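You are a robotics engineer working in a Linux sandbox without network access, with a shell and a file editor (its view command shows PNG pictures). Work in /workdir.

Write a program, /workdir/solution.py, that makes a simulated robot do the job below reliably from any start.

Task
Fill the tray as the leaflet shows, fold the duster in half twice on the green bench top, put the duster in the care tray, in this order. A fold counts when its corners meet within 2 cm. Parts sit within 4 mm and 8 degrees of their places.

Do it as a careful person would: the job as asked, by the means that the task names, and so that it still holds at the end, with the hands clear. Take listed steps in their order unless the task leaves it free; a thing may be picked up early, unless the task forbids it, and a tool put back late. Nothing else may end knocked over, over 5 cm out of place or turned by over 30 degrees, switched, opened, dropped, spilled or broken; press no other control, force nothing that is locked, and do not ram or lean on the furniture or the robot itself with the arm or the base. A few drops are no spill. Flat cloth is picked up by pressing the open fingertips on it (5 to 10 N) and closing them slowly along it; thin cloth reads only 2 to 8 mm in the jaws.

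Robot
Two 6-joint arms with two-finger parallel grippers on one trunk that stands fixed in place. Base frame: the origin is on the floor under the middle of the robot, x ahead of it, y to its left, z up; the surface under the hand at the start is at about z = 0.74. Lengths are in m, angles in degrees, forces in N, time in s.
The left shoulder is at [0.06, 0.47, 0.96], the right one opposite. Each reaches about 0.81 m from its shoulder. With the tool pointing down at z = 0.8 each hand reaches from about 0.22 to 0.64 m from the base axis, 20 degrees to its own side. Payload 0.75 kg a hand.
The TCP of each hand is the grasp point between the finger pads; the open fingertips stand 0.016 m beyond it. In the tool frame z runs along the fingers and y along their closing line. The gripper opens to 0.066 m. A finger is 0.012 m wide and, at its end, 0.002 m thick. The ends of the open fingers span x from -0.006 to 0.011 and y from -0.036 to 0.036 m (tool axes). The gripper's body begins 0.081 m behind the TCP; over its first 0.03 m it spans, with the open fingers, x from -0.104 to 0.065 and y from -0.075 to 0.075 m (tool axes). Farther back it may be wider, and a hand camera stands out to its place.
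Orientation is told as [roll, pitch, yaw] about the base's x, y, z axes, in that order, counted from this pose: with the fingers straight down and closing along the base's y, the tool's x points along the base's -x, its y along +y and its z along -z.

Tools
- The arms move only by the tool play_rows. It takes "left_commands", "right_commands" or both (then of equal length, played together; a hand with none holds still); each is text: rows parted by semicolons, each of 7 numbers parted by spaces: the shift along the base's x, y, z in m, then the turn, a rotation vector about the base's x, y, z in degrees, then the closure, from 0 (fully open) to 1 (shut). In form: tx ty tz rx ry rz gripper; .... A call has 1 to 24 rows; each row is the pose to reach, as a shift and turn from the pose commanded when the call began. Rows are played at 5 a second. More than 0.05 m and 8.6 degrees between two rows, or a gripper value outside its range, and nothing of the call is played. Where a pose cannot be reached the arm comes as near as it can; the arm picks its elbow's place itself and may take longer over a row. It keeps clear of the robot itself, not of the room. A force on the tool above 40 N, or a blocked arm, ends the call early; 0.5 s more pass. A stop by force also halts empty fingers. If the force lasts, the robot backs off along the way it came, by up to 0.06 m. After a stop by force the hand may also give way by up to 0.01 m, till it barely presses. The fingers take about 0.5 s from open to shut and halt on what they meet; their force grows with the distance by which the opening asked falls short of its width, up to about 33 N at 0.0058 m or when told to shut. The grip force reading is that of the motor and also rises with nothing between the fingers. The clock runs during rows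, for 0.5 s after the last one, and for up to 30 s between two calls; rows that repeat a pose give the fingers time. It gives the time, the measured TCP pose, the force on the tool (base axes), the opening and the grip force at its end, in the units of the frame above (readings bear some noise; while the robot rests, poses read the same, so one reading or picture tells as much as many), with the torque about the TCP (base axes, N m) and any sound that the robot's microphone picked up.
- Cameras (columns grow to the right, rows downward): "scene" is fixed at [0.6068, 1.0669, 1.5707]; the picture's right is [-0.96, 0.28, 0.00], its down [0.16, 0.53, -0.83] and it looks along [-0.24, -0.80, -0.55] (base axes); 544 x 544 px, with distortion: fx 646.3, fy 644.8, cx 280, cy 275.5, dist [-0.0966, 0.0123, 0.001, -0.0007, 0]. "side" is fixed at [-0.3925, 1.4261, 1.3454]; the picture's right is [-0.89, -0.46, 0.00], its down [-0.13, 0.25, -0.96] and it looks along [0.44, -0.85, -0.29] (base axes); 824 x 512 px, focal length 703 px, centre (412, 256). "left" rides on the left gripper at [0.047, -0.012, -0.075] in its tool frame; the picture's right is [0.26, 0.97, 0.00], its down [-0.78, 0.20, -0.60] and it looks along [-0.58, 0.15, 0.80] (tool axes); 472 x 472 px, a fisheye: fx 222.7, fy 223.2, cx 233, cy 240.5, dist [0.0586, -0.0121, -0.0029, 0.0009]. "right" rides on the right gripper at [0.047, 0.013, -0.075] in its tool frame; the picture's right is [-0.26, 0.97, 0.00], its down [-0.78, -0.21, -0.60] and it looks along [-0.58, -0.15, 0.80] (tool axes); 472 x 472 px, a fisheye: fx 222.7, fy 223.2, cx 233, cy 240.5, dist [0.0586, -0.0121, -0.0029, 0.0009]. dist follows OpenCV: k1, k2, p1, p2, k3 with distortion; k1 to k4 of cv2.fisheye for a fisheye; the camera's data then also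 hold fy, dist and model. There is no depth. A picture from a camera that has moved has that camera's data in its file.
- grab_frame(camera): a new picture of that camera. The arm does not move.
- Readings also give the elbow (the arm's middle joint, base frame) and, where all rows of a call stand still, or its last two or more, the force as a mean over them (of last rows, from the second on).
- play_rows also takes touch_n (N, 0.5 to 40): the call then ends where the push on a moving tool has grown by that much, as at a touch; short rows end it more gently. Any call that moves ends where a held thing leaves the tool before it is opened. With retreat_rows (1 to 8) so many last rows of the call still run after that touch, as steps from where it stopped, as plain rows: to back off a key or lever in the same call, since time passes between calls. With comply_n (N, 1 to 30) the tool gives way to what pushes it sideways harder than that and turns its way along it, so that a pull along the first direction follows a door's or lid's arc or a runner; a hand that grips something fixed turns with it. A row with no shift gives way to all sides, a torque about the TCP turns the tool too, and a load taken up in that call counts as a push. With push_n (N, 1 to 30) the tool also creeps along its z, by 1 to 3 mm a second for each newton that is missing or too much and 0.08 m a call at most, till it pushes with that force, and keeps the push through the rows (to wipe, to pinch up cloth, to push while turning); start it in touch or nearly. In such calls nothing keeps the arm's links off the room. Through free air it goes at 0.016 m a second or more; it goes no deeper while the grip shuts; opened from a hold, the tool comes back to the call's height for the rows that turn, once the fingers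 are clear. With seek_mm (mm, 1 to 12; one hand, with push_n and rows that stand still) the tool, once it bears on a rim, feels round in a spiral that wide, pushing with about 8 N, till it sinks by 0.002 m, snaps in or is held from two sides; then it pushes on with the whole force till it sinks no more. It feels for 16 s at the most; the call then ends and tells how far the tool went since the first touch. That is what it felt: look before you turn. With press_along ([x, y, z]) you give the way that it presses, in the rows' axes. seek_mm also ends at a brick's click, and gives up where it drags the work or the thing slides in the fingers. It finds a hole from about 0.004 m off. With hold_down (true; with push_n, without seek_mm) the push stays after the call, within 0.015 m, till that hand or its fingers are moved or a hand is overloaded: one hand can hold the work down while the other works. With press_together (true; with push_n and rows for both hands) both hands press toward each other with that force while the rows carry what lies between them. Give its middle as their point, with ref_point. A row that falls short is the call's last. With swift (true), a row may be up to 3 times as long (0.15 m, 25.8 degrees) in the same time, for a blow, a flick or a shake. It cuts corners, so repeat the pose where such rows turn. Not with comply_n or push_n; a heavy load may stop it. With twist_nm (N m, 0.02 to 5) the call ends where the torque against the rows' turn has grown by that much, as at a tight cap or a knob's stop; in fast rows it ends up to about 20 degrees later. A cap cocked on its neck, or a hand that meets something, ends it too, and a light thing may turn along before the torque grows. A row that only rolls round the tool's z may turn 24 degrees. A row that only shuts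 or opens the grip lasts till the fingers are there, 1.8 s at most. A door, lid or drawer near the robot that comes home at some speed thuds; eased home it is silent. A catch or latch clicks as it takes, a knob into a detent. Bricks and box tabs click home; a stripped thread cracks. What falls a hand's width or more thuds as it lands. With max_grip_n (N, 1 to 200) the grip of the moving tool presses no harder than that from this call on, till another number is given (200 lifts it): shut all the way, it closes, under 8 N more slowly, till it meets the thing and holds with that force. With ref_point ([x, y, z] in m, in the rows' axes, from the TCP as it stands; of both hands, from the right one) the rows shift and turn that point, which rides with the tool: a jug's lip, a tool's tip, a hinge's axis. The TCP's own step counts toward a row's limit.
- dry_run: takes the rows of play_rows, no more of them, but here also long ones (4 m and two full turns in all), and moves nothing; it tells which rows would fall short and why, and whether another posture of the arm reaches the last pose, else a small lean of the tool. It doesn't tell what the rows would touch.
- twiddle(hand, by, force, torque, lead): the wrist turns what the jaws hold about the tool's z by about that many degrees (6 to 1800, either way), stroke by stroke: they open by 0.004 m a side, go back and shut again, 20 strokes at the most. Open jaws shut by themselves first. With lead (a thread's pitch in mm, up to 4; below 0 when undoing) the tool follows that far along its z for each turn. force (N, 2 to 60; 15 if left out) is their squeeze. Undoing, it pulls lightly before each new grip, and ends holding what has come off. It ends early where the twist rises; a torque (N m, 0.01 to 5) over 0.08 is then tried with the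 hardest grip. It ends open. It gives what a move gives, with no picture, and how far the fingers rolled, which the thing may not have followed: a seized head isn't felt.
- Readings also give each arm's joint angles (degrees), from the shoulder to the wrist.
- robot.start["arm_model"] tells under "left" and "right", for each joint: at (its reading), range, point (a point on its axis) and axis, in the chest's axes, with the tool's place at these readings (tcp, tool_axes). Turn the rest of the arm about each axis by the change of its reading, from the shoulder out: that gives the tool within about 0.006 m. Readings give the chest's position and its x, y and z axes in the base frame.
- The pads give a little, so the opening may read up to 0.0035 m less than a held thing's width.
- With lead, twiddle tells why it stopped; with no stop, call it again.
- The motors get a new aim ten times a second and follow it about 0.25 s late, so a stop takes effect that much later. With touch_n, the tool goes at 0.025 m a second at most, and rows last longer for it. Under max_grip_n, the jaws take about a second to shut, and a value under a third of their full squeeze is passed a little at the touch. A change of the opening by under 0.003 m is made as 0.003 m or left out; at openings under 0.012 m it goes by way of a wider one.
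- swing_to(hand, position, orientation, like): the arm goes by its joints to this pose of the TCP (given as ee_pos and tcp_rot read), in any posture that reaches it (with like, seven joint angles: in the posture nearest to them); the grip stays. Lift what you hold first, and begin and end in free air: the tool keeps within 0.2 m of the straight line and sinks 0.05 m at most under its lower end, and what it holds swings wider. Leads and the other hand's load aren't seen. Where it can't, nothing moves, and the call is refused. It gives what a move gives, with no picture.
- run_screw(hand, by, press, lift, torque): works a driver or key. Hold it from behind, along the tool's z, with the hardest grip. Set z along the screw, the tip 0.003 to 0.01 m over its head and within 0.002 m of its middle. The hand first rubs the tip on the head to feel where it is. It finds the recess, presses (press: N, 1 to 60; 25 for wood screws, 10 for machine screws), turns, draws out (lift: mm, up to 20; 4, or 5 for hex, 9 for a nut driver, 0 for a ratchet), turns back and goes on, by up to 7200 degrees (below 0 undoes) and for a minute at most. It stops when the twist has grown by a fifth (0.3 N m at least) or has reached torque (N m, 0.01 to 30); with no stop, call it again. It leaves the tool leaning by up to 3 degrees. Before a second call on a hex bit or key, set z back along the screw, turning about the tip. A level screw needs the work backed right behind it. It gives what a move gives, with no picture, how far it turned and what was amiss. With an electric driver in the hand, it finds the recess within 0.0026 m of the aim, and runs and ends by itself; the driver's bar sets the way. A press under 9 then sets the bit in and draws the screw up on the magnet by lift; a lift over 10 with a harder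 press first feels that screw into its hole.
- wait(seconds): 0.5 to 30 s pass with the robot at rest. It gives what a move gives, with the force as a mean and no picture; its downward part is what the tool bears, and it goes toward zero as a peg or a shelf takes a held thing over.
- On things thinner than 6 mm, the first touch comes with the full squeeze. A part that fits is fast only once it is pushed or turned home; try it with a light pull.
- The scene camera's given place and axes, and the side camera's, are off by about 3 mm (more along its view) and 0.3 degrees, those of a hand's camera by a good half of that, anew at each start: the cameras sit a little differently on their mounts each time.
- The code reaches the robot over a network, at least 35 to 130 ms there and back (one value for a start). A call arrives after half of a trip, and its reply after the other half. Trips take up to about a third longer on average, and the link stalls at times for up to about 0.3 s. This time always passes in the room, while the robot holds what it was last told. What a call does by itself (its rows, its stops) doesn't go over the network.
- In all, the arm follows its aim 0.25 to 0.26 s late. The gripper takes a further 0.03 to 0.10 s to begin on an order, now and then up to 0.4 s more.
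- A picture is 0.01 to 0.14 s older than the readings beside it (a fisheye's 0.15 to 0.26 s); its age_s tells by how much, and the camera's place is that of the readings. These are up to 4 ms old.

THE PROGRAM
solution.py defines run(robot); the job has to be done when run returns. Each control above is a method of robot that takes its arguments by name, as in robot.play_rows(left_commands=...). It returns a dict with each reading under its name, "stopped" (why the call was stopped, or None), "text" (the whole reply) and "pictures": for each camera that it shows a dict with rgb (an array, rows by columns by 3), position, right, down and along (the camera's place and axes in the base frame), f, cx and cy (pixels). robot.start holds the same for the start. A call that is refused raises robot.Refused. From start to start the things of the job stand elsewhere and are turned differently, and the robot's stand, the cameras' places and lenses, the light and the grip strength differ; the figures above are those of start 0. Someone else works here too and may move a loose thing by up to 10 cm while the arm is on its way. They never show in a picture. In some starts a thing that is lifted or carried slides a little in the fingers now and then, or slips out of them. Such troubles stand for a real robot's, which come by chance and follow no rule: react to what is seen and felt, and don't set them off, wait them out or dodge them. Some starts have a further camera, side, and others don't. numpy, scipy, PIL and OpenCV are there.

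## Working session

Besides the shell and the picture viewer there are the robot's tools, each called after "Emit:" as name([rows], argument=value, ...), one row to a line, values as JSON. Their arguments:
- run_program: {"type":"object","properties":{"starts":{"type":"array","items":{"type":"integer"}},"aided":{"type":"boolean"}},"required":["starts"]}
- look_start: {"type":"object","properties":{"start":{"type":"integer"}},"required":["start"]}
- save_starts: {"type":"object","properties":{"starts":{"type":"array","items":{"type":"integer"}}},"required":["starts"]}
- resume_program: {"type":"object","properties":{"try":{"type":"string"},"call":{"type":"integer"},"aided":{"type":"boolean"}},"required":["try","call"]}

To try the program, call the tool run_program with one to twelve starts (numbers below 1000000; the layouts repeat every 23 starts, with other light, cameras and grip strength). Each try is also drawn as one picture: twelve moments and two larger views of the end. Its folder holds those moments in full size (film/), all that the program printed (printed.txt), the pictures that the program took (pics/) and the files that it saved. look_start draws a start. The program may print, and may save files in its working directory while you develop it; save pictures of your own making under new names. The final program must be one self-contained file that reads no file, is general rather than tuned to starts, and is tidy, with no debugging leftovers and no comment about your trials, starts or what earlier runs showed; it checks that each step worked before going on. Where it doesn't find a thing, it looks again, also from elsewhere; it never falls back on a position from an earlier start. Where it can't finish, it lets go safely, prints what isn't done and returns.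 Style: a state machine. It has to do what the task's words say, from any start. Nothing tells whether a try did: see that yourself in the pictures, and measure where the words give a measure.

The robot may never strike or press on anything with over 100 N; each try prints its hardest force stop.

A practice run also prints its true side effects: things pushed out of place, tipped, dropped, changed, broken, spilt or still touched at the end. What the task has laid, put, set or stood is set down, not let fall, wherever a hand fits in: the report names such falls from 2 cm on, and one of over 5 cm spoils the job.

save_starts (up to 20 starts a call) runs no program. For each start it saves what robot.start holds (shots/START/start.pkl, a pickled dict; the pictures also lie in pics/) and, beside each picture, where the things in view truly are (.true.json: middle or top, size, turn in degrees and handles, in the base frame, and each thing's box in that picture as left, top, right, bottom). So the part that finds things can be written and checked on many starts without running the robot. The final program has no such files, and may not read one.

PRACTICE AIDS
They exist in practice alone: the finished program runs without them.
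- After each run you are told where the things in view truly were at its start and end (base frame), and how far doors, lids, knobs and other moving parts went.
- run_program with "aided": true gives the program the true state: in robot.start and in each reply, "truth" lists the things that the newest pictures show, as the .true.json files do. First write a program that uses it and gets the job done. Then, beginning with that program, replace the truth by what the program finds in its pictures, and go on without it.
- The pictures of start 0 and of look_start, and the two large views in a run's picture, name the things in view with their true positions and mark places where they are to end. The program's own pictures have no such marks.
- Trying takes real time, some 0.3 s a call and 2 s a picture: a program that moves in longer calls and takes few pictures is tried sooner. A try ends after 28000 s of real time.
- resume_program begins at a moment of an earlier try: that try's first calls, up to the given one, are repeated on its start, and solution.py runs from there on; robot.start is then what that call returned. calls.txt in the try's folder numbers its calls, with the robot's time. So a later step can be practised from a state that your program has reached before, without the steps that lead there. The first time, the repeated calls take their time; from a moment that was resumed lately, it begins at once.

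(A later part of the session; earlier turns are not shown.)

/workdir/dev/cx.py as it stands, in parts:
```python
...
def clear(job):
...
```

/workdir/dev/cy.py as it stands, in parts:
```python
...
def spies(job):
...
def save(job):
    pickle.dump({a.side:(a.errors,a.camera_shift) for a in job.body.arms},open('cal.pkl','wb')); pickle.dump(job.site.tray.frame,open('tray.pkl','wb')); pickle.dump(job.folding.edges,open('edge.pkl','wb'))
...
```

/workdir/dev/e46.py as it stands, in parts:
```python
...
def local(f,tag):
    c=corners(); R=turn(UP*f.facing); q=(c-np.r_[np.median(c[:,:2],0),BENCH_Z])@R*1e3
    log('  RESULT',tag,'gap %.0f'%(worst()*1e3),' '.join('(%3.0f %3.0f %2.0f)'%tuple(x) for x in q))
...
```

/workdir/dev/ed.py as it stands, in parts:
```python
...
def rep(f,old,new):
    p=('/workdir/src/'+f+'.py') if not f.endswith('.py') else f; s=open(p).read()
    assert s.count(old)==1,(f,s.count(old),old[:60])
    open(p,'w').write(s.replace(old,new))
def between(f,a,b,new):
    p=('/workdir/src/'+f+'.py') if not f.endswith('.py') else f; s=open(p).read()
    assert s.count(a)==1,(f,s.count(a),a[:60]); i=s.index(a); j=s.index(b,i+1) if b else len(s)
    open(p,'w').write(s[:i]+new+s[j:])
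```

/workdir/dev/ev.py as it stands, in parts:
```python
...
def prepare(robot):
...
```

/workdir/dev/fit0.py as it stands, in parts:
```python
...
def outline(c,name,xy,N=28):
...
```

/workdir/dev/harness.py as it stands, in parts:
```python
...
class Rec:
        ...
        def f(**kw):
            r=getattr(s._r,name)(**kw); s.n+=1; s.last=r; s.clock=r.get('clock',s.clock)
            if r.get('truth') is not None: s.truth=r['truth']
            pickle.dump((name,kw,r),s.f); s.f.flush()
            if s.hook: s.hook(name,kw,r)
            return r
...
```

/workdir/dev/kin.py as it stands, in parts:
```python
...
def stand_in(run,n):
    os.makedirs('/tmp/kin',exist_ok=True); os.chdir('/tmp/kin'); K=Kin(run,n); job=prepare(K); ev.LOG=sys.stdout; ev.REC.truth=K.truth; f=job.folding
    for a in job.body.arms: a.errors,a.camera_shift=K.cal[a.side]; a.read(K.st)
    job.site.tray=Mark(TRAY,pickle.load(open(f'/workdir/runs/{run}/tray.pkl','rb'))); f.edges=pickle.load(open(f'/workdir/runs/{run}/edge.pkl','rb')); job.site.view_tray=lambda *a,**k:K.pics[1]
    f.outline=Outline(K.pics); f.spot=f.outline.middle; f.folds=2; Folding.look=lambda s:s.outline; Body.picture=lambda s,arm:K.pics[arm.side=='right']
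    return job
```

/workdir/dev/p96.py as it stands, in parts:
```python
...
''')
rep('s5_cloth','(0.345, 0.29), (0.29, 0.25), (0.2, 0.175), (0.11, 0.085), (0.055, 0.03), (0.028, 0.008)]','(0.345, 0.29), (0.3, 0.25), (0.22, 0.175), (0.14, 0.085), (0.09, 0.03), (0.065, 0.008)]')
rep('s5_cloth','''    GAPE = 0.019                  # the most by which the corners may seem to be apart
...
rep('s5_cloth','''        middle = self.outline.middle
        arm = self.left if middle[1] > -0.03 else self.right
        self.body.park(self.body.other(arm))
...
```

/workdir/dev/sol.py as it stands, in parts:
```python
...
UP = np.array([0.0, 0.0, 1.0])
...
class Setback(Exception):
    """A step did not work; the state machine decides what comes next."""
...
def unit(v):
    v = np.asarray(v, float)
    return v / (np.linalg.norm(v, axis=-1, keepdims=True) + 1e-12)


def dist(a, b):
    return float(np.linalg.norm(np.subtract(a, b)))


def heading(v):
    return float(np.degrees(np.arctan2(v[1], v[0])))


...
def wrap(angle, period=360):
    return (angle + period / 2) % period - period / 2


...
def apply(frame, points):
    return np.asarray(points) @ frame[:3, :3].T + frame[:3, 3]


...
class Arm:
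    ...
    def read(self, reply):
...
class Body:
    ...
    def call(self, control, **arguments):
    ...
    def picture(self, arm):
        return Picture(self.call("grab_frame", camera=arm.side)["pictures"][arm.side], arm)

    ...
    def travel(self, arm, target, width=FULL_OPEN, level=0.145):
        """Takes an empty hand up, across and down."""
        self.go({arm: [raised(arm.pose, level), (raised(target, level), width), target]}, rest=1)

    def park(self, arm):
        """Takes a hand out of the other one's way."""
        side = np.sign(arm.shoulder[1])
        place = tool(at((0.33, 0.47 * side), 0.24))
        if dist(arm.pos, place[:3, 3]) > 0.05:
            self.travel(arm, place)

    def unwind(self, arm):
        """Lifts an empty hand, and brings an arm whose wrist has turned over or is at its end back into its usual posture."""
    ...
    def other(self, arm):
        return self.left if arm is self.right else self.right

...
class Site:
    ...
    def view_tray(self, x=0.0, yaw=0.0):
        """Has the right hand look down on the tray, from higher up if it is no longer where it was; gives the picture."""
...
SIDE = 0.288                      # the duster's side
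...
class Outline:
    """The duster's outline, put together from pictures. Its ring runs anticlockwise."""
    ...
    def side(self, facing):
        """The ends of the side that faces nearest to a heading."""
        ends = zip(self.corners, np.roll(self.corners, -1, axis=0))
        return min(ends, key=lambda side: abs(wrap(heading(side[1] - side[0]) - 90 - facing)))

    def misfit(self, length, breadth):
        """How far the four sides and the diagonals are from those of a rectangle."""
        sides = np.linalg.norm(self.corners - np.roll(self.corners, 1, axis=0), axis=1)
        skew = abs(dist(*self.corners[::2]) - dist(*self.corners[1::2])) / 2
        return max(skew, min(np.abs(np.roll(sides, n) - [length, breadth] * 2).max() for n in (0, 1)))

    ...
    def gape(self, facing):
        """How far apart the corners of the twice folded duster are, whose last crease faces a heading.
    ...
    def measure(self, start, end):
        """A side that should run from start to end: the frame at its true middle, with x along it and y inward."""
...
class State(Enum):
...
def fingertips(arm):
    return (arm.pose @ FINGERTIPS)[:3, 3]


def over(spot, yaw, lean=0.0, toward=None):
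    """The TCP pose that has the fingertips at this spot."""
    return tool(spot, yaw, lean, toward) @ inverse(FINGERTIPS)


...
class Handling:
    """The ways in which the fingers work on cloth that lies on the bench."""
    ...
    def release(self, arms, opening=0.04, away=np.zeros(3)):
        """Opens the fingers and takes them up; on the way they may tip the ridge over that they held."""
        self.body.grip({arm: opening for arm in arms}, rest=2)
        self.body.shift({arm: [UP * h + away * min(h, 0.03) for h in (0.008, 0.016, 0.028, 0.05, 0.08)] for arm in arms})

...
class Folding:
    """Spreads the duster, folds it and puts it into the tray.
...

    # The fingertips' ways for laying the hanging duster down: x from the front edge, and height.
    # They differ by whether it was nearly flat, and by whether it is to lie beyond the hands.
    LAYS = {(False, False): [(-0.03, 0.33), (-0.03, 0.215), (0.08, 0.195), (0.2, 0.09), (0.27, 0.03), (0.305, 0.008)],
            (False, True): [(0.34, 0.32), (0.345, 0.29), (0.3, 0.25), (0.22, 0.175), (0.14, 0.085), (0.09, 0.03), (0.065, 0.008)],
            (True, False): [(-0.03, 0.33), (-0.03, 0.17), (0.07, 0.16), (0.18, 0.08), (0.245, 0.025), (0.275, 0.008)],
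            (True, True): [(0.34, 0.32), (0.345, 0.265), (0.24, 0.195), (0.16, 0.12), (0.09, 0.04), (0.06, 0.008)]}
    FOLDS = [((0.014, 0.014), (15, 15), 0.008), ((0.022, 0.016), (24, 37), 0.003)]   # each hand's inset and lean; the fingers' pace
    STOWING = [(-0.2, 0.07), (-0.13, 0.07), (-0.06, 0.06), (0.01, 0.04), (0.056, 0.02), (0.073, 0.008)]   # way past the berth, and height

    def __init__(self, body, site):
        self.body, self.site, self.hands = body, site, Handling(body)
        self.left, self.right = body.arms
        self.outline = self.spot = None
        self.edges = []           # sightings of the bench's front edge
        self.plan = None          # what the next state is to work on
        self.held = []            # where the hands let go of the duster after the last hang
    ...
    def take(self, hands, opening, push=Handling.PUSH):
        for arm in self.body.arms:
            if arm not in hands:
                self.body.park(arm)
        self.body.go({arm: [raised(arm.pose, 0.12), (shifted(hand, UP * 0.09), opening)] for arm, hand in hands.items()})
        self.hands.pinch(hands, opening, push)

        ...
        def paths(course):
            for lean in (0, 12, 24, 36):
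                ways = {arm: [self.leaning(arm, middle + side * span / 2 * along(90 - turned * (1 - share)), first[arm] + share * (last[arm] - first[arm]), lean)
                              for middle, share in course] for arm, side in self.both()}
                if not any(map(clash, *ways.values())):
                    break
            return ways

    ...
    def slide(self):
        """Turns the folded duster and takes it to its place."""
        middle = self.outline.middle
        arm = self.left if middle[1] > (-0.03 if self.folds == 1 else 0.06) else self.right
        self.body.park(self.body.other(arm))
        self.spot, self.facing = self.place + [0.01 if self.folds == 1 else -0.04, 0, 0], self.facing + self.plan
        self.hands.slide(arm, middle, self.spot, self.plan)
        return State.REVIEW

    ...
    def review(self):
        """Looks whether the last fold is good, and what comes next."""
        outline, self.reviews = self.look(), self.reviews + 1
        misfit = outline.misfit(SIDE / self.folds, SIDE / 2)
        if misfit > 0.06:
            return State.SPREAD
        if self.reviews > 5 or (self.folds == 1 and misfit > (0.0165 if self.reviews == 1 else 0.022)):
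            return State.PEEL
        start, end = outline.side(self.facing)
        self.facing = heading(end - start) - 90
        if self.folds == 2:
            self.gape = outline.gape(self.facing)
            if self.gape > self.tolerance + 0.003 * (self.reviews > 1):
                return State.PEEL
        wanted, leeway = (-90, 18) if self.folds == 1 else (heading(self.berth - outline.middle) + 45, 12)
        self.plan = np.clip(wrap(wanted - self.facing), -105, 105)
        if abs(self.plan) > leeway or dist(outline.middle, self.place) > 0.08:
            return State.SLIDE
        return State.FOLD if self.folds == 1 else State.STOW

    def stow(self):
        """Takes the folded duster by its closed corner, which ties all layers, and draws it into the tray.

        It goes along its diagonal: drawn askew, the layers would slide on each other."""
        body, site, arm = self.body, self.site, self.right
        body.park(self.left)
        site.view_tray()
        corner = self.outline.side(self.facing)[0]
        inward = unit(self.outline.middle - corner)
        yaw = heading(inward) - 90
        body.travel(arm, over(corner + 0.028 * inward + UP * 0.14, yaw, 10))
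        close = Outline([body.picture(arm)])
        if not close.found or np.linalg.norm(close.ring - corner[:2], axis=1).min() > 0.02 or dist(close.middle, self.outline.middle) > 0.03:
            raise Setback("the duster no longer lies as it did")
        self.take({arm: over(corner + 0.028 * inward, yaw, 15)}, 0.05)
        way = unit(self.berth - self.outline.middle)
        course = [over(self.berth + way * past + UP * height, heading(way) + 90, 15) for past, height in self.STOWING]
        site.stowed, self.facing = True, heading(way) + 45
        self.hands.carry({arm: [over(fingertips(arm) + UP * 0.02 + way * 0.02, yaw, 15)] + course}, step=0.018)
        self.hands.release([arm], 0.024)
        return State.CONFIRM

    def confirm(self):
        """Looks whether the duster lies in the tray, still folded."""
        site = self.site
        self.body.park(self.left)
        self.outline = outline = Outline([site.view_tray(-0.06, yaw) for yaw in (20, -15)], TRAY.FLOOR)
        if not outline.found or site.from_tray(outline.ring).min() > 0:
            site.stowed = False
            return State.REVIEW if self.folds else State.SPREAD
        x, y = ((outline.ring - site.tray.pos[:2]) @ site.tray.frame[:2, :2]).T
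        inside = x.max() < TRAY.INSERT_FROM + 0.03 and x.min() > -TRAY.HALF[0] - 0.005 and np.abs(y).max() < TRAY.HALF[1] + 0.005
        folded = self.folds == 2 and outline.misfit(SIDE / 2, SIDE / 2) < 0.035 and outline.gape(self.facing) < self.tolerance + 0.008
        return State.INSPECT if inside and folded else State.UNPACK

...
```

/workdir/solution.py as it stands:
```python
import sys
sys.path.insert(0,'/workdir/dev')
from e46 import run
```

```bash
cd /workdir/dev; cp sol.py sol95.py; cat ed.py; cat > p97.py <<'E'
from ed import *
rep('s5_cloth',"STOWING = [(-0.2, 0.07), (-0.13, 0.07), (-0.06, 0.06), (0.01, 0.04), (0.056, 0.02), (0.073, 0.008)]","STOWING = [(-0.2, 0.05), (-0.14, 0.068), (-0.09, 0.065), (-0.03, 0.05), (0.02, 0.03), (0.045, 0.015), (0.06, 0.008)]")
rep('s5_cloth',"arm = self.left if middle[1] > (-0.03 if self.folds == 1 else 0.06) else self.right","arm = self.left if middle[1] > -0.03 else self.right")
rep('s5_cloth',"(heading(self.berth - outline.middle) + 45, 12)","(heading(self.berth - outline.middle), 10)")
between('s5_cloth','    def stow(self):','    def confirm(self):','''    def stow(self):
        """Takes the folded duster by the middle of its last crease, which ties all layers, and draws it into the tray.

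        It goes low and straight: lifted or drawn askew, the layers would slide on each other."""
        body, site, arm = self.body, self.site, self.right
        body.park(self.left)
        site.view_tray()
        start, end = self.outline.side(self.facing)
        yaw = heading(end - start)
        body.travel(arm, over((start + end) / 2 + UP * 0.14, yaw, 10))
        close = Outline([body.picture(arm)])
        crease = close.measure(start, end) if close.found else None
        if crease is None:
            raise Setback("the duster no longer lies as it did")
        self.take({arm: over(apply(crease, [0, 0.02, 0]), yaw, 15)}, 0.05)
        way = unit(self.berth - self.outline.middle)
        course = [over(self.berth + way * past + UP * height, heading(way) + 90, 15) for past, height in self.STOWING]
        site.stowed, self.facing = True, heading(way)
        self.hands.carry({arm: [over(fingertips(arm) + way * 0.02, yaw, 15)] + course}, step=0.018)
        self.hands.release([arm], 0.024)
        return State.CONFIRM

''')
E
python p97.py; sh build.sh; cat > e47.py <<'E'
"""the stow, by the crease's middle or by the closed corner"""
from cy import *
from e46 import N,local,see,worst
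def diagonal(self):
    body, site, arm = self.body, self.site, self.right
    body.park(self.left); site.view_tray()
    corner = self.outline.side(self.facing)[0]; inward = unit(self.outline.middle - corner); yaw = heading(inward) - 90
    self.take({arm: over(corner + 0.028 * inward, yaw, 15)}, 0.05)
    way = unit(self.berth - self.outline.middle)
    course = [over(self.berth + way * past + UP * height, heading(way) + 90, 15) for past, height in [(-0.2, 0.05), (-0.14, 0.06), (-0.06, 0.055), (0.01, 0.04), (0.056, 0.02), (0.073, 0.008)]]
    site.stowed, self.facing = True, heading(way) + 45
    self.hands.carry({arm: [over(fingertips(arm) + way * 0.02, yaw, 15)] + course}, step=0.018)
    self.hands.release([arm], 0.024)
    return State.CONFIRM
def watch(f):
    """the stow's carry in pieces, with the true corners after each"""
    c0=Handling.carry
    def carry(s,paths,**o):
        if not(f.site.stowed and len(paths)==1): return c0(s,paths,**o)
        (arm,P),=paths.items(); s.body.call('grab_frame',camera='scene'); local(f,'gripped')
        for part in (P[:3],P[3:5],P[5:]):
            c0(s,{arm:part},**o); s.body.call('grab_frame',camera='scene'); local(f,'on the way %s'%(fingertips(arm)*1e3).round())
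    Handling.carry=carry
def run(robot):
    job=prepare(robot); spies(job); f=job.folding; b=job.body; watch(f)
    limit=float(open('/workdir/dev/patience').read()); Folding.tolerance=property(lambda s:0.09); B=N%4==1
    if N%4==0 and N!=124: state=State.SURVEY; spy(Folding,'find_front',lambda s,r:save(job))
    else:
        job.handlers[State.SURVEY](); clear(job); state=State.SPREAD
        for a in b.arms: b.unwind(a)
        spy(Folding,'find_front',lambda s,r:save(job))
    if B: Folding.stow=diagonal; Folding.stow.__name__='stow'
    while b.clock<limit+90 and not(b.clock>limit-130 and state in(State.SPREAD,State.PEEL,State.UNPACK,State.HANG)):
        try:
            last,state=state,job.handlers[state]()
            if last is State.REVIEW and f.folds==2 and state in(State.SLIDE,State.STOW):
                local(f,'REVIEW gape %.0f'%(f.gape*1e3))
                if B:
                    f.plan=np.clip(wrap(heading(f.berth-f.outline.middle)+45-f.facing),-105,105); state=State.SLIDE if abs(f.plan)>12 or dist(f.outline.middle,f.place)>0.08 else State.STOW
            if last is State.CONFIRM and f.folds==2 and f.outline.found: local(f,'STOWED %s gape %.0f'%('corner' if B else 'crease',f.outline.gape(f.facing)*1e3))
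            if last is State.REVIEW and state is State.PEEL and f.folds==1 and f.outline.misfit(SIDE,SIDE/2)<0.03 and f.reviews<3:
                f.reviews=1; a,c=f.outline.side(f.facing); f.facing=heading(c-a)-90; f.plan=np.clip(wrap(-90-f.facing),-105,105)
                state=State.SLIDE if abs(f.plan)>18 else State.FOLD
            if last is State.CONFIRM and state is State.INSPECT: state=State.UNPACK
        except Exception as e:
            log('TROUBLE',traceback.format_exc()[-400:]); state=State.REGROUP if hasattr(job.filling,state.name.lower()) else State.RECOVER
    log('END',state)
E
cat > t77.py <<'E'
from kin import *
import e47
run,n=sys.argv[1],int(sys.argv[2])
L=open(f'/workdir/runs/{run}/log.txt').read().split('\n'); i=[k for k,l in enumerate(L) if l.endswith(' FOLD') and int(l.split()[0])==n][0]
k=next(k for k in range(i,len(L)) if ' look area' in L[k])
job=stand_in(run,int(L[k].split()[0])); f=job.folding; e47.watch(f)
s=State.REVIEW; Folding.tolerance=property(lambda s:0.07); s=job.handlers[s](); print(s,f.plan); job.handlers[State.SLIDE]()
if len(sys.argv)>3: Folding.stow=e47.diagonal; f.facing-=f.plan
print(job.handlers[State.STOW](), job.body.clock)
E
for a in "094_start102 413" "094_start110 450" "094_start108 668" "094_start103 632 B"; do python t77.py $a 2>&1 | cut -c1-200 | grep -v come_down | uniq -c; echo; done; grep -n "def inspect" -A16 ../src/s4_parts.py; grep -n "def view_tray" -A16 ../src/s3_site.py
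```

```text
"""rep(file, old, new): exact, unique replacement in src"""
def rep(f,old,new):
    p=('/workdir/src/'+f+'.py') if not f.endswith('.py') else f; s=open(p).read()
    assert s.count(old)==1,(f,s.count(old),old[:60])
    open(p,'w').write(s.replace(old,new))
def between(f,a,b,new):
    p=('/workdir/src/'+f+'.py') if not f.endswith('.py') else f; s=open(p).read()
    assert s.count(a)==1,(f,s.count(a),a[:60]); i=s.index(a); j=s.index(b,i+1) if b else len(s)
    open(p,'w').write(s[:i]+new+s[j:])
      1 0 0 REVIEW
      1 State.SLIDE -88.02833196607082
      1 0 0 SLIDE
      1 10 743 STOW
      1 20 761   RESULT gripped gap 21 ( -4   2  1) ( -1  -1  2) (  8 -15  1) (  1   2  2)
      1 22 766   RESULT on the way [ 387. -440.  808.] gap 21 ( -4   2  1) ( -1  -1  2) (  8 -15  1) (  1   2  2)
      1 24 768   RESULT on the way [ 393. -549.  790.] gap 21 ( -4   2  1) ( -1  -1  2) (  8 -15  1) (  1   2  2)
      1 26 770   RESULT on the way [ 398. -639.  748.] gap 21 ( -4   2  1) ( -1  -1  2) (  8 -15  1) (  1   2  2)
      1 State.CONFIRM 772.5999999999999

      1 0 0 REVIEW
      1 State.SLIDE -80.95486840459974
      1 0 0 SLIDE
      1 10 782 STOW
      1 20 799   RESULT gripped gap 33 (-10   3  3) ( -5  -1  1) ( 18 -15  6) (  5   2  1)
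      1 22 802   RESULT on the way [ 377. -138.  808.] gap 33 (-10   3  3) ( -5  -1  1) ( 18 -15  6) (  5   2  1)
      1 24 804   RESULT on the way [ 389. -247.  790.] gap 33 (-10   3  3) ( -5  -1  1) ( 18 -15  6) (  5   2  1)
      1 26 806   RESULT on the way [ 399. -337.  748.] gap 33 (-10   3  3) ( -5  -1  1) ( 18 -15  6) (  5   2  1)
      1 State.CONFIRM 808.3999999999997

      1 0 0 REVIEW
      1 State.SLIDE -83.41363091347883
      1 0 0 SLIDE
      1 10 1194 STOW
      1 20 1212   RESULT gripped gap 24 ( -5   1  5) (  2   2  2) ( 13 -15  4) ( -2  -0  2)
      1 22 1214   RESULT on the way [ 427. -185.  808.] gap 24 ( -5   1  5) (  2   2  2) ( 13 -15  4) ( -2  -0  2)
      1 24 1217   RESULT on the way [ 438. -295.  790.] gap 24 ( -5   1  5) (  2   2  2) ( 13 -15  4) ( -2  -0  2)
      1 26 1218   RESULT on the way [ 447. -384.  748.] gap 24 ( -5   1  5) (  2   2  2) ( 13 -15  4) ( -2  -0  2)
      1 State.CONFIRM 1221.0999999999995

      1 0 0 REVIEW
      1 State.SLIDE -80.21691104715927
      1 0 0 SLIDE
      1 10 1360 STOW
      1 19 1376   RESULT gripped gap 30 ( -9 -17  1) ( -4  -0  2) (  4   0  1) (  5   9  1)
      1 21 1379   RESULT on the way [ 373. -244.  800.] gap 30 ( -9 -17  1) ( -4  -0  2) (  4   0  1) (  5   9  1)
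      1 23 1382   RESULT on the way [ 387. -394.  780.] gap 30 ( -9 -17  1) ( -4  -0  2) (  4   0  1) (  5   9  1)
      1 25 1384   RESULT on the way [ 393. -456.  748.] gap 30 ( -9 -17  1) ( -4  -0  2) (  4   0  1) (  5   9  1)
      1 State.CONFIRM 1386.4999999999993

397:    def inspect(self):
398-        """Looks whether all parts still stand in their pockets."""
399-        site, self.arm = self.site, self.body.right
400-        site.steps = self.unseated(site.filled)
401-        if site.steps:
402-            raise Setback(f"the {self.part.name} no longer stands in its pocket")
403-        return State.DONE if site.stowed else State.SPREAD
404-
405-    def regroup(self):
406-        """After a setback: goes on with a part that is still held, or clears the hands and looks again."""
407-        body, site, load = self.body, self.site, self.site.load
408-        if load and load.gripped and abs(load.arm.width - load.width) < 0.006:
409-            body.move({load.arm: [load.hand_for(raised(load.pose, 0.055))]}, step=0.02)
410-            return State.INSERT if self.direct else State.RELAY
411-        site.load = None
412-        if load and load.gripped:
413-            body.grip({load.arm: FULL_OPEN}, rest=2)
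55:    def view_tray(self, x=0.0, yaw=0.0):
56-        """Has the right hand look down on the tray, from higher up if it is no longer where it was; gives the picture."""
57-        for y, height in ((0, 0.19), (0.06, 0.27), (-0.06, 0.27)):
58-            self.body.travel(self.body.right, self.tray.frame @ tool([x, y, height], yaw, 20))
59-            picture, _ = self.look(self.body.right, hunt=True)
60-            if self.tray_seen is not None:
61-                return picture
62-        raise Setback("the tray is not in sight")
63-
64-    def look(self, arm, hunt=False):
65-        """Takes a picture and notes what it shows; gives it and the marks of the parts in it."""
66-        picture = self.body.picture(arm)
67-        if self.load and self.load.arm is arm:
68-            self.see_load(picture)
69-        tray = self.see_tray(picture, hunt)
70-        fits = self.see_parts(picture)
71-        known = self.parts + ([self.tray] if self.tray and not self.tray_touched else [])
```

```bash
cd /workdir; cat dev/e47.py; cat dev/use.sh; cat dev/build.sh; cat dev/patience; wc -l src/*.py
```

```text
"""the stow, by the crease's middle or by the closed corner"""
from cy import *
from e46 import N,local,see,worst
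def diagonal(self):
    body, site, arm = self.body, self.site, self.right
    body.park(self.left); site.view_tray()
    corner = self.outline.side(self.facing)[0]; inward = unit(self.outline.middle - corner); yaw = heading(inward) - 90
    self.take({arm: over(corner + 0.028 * inward, yaw, 15)}, 0.05)
    way = unit(self.berth - self.outline.middle)
    course = [over(self.berth + way * past + UP * height, heading(way) + 90, 15) for past, height in [(-0.2, 0.05), (-0.14, 0.06), (-0.06, 0.055), (0.01, 0.04), (0.056, 0.02), (0.073, 0.008)]]
    site.stowed, self.facing = True, heading(way) + 45
    self.hands.carry({arm: [over(fingertips(arm) + way * 0.02, yaw, 15)] + course}, step=0.018)
    self.hands.release([arm], 0.024)
    return State.CONFIRM
def watch(f):
    """the stow's carry in pieces, with the true corners after each"""
    c0=Handling.carry
    def carry(s,paths,**o):
        if not(f.site.stowed and len(paths)==1): return c0(s,paths,**o)
        (arm,P),=paths.items(); s.body.call('grab_frame',camera='scene'); local(f,'gripped')
        for part in (P[:3],P[3:5],P[5:]):
            c0(s,{arm:part},**o); s.body.call('grab_frame',camera='scene'); local(f,'on the way %s'%(fingertips(arm)*1e3).round())
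    Handling.carry=carry
def run(robot):
    job=prepare(robot); spies(job); f=job.folding; b=job.body; watch(f)
    limit=float(open('/workdir/dev/patience').read()); Folding.tolerance=property(lambda s:0.09); B=N%4==1
    if N%4==0 and N!=124: state=State.SURVEY; spy(Folding,'find_front',lambda s,r:save(job))
    else:
        job.handlers[State.SURVEY](); clear(job); state=State.SPREAD
        for a in b.arms: b.unwind(a)
        spy(Folding,'find_front',lambda s,r:save(job))
    if B: Folding.stow=diagonal; Folding.stow.__name__='stow'
    while b.clock<limit+90 and not(b.clock>limit-130 and state in(State.SPREAD,State.PEEL,State.UNPACK,State.HANG)):
        try:
            last,state=state,job.handlers[state]()
            if last is State.REVIEW and f.folds==2 and state in(State.SLIDE,State.STOW):
                local(f,'REVIEW gape %.0f'%(f.gape*1e3))
                if B:
                    f.plan=np.clip(wrap(heading(f.berth-f.outline.middle)+45-f.facing),-105,105); state=State.SLIDE if abs(f.plan)>12 or dist(f.outline.middle,f.place)>0.08 else State.STOW
            if last is State.CONFIRM and f.folds==2 and f.outline.found: local(f,'STOWED %s gape %.0f'%('corner' if B else 'crease',f.outline.gape(f.facing)*1e3))
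            if last is State.REVIEW and state is State.PEEL and f.folds==1 and f.outline.misfit(SIDE,SIDE/2)<0.03 and f.reviews<3:
                f.reviews=1; a,c=f.outline.side(f.facing); f.facing=heading(c-a)-90; f.plan=np.clip(wrap(-90-f.facing),-105,105)
                state=State.SLIDE if abs(f.plan)>18 else State.FOLD
            if last is State.CONFIRM and state is State.INSPECT: state=State.UNPACK
        except Exception as e:
            log('TROUBLE',traceback.format_exc()[-400:]); state=State.REGROUP if hasattr(job.filling,state.name.lower()) else State.RECOVER
    log('END',state)
#!/bin/sh
printf "import sys\nsys.path.insert(0,'/workdir/dev')\nfrom $1 import run\n" > /workdir/solution.py
#!/bin/sh
cd /workdir/src; cat $(LC_ALL=C ls s*.py) > /workdir/dev/sol.py
820
   221 src/s1_core.py
   216 src/s1b_shapes.py
   474 src/s2_body.py
   201 src/s3_site.py
   131 src/s3b_outline.py
   425 src/s4_parts.py
   147 src/s4b_handling.py
   377 src/s5_cloth.py
    45 src/s9_main.py
  2237 total
```

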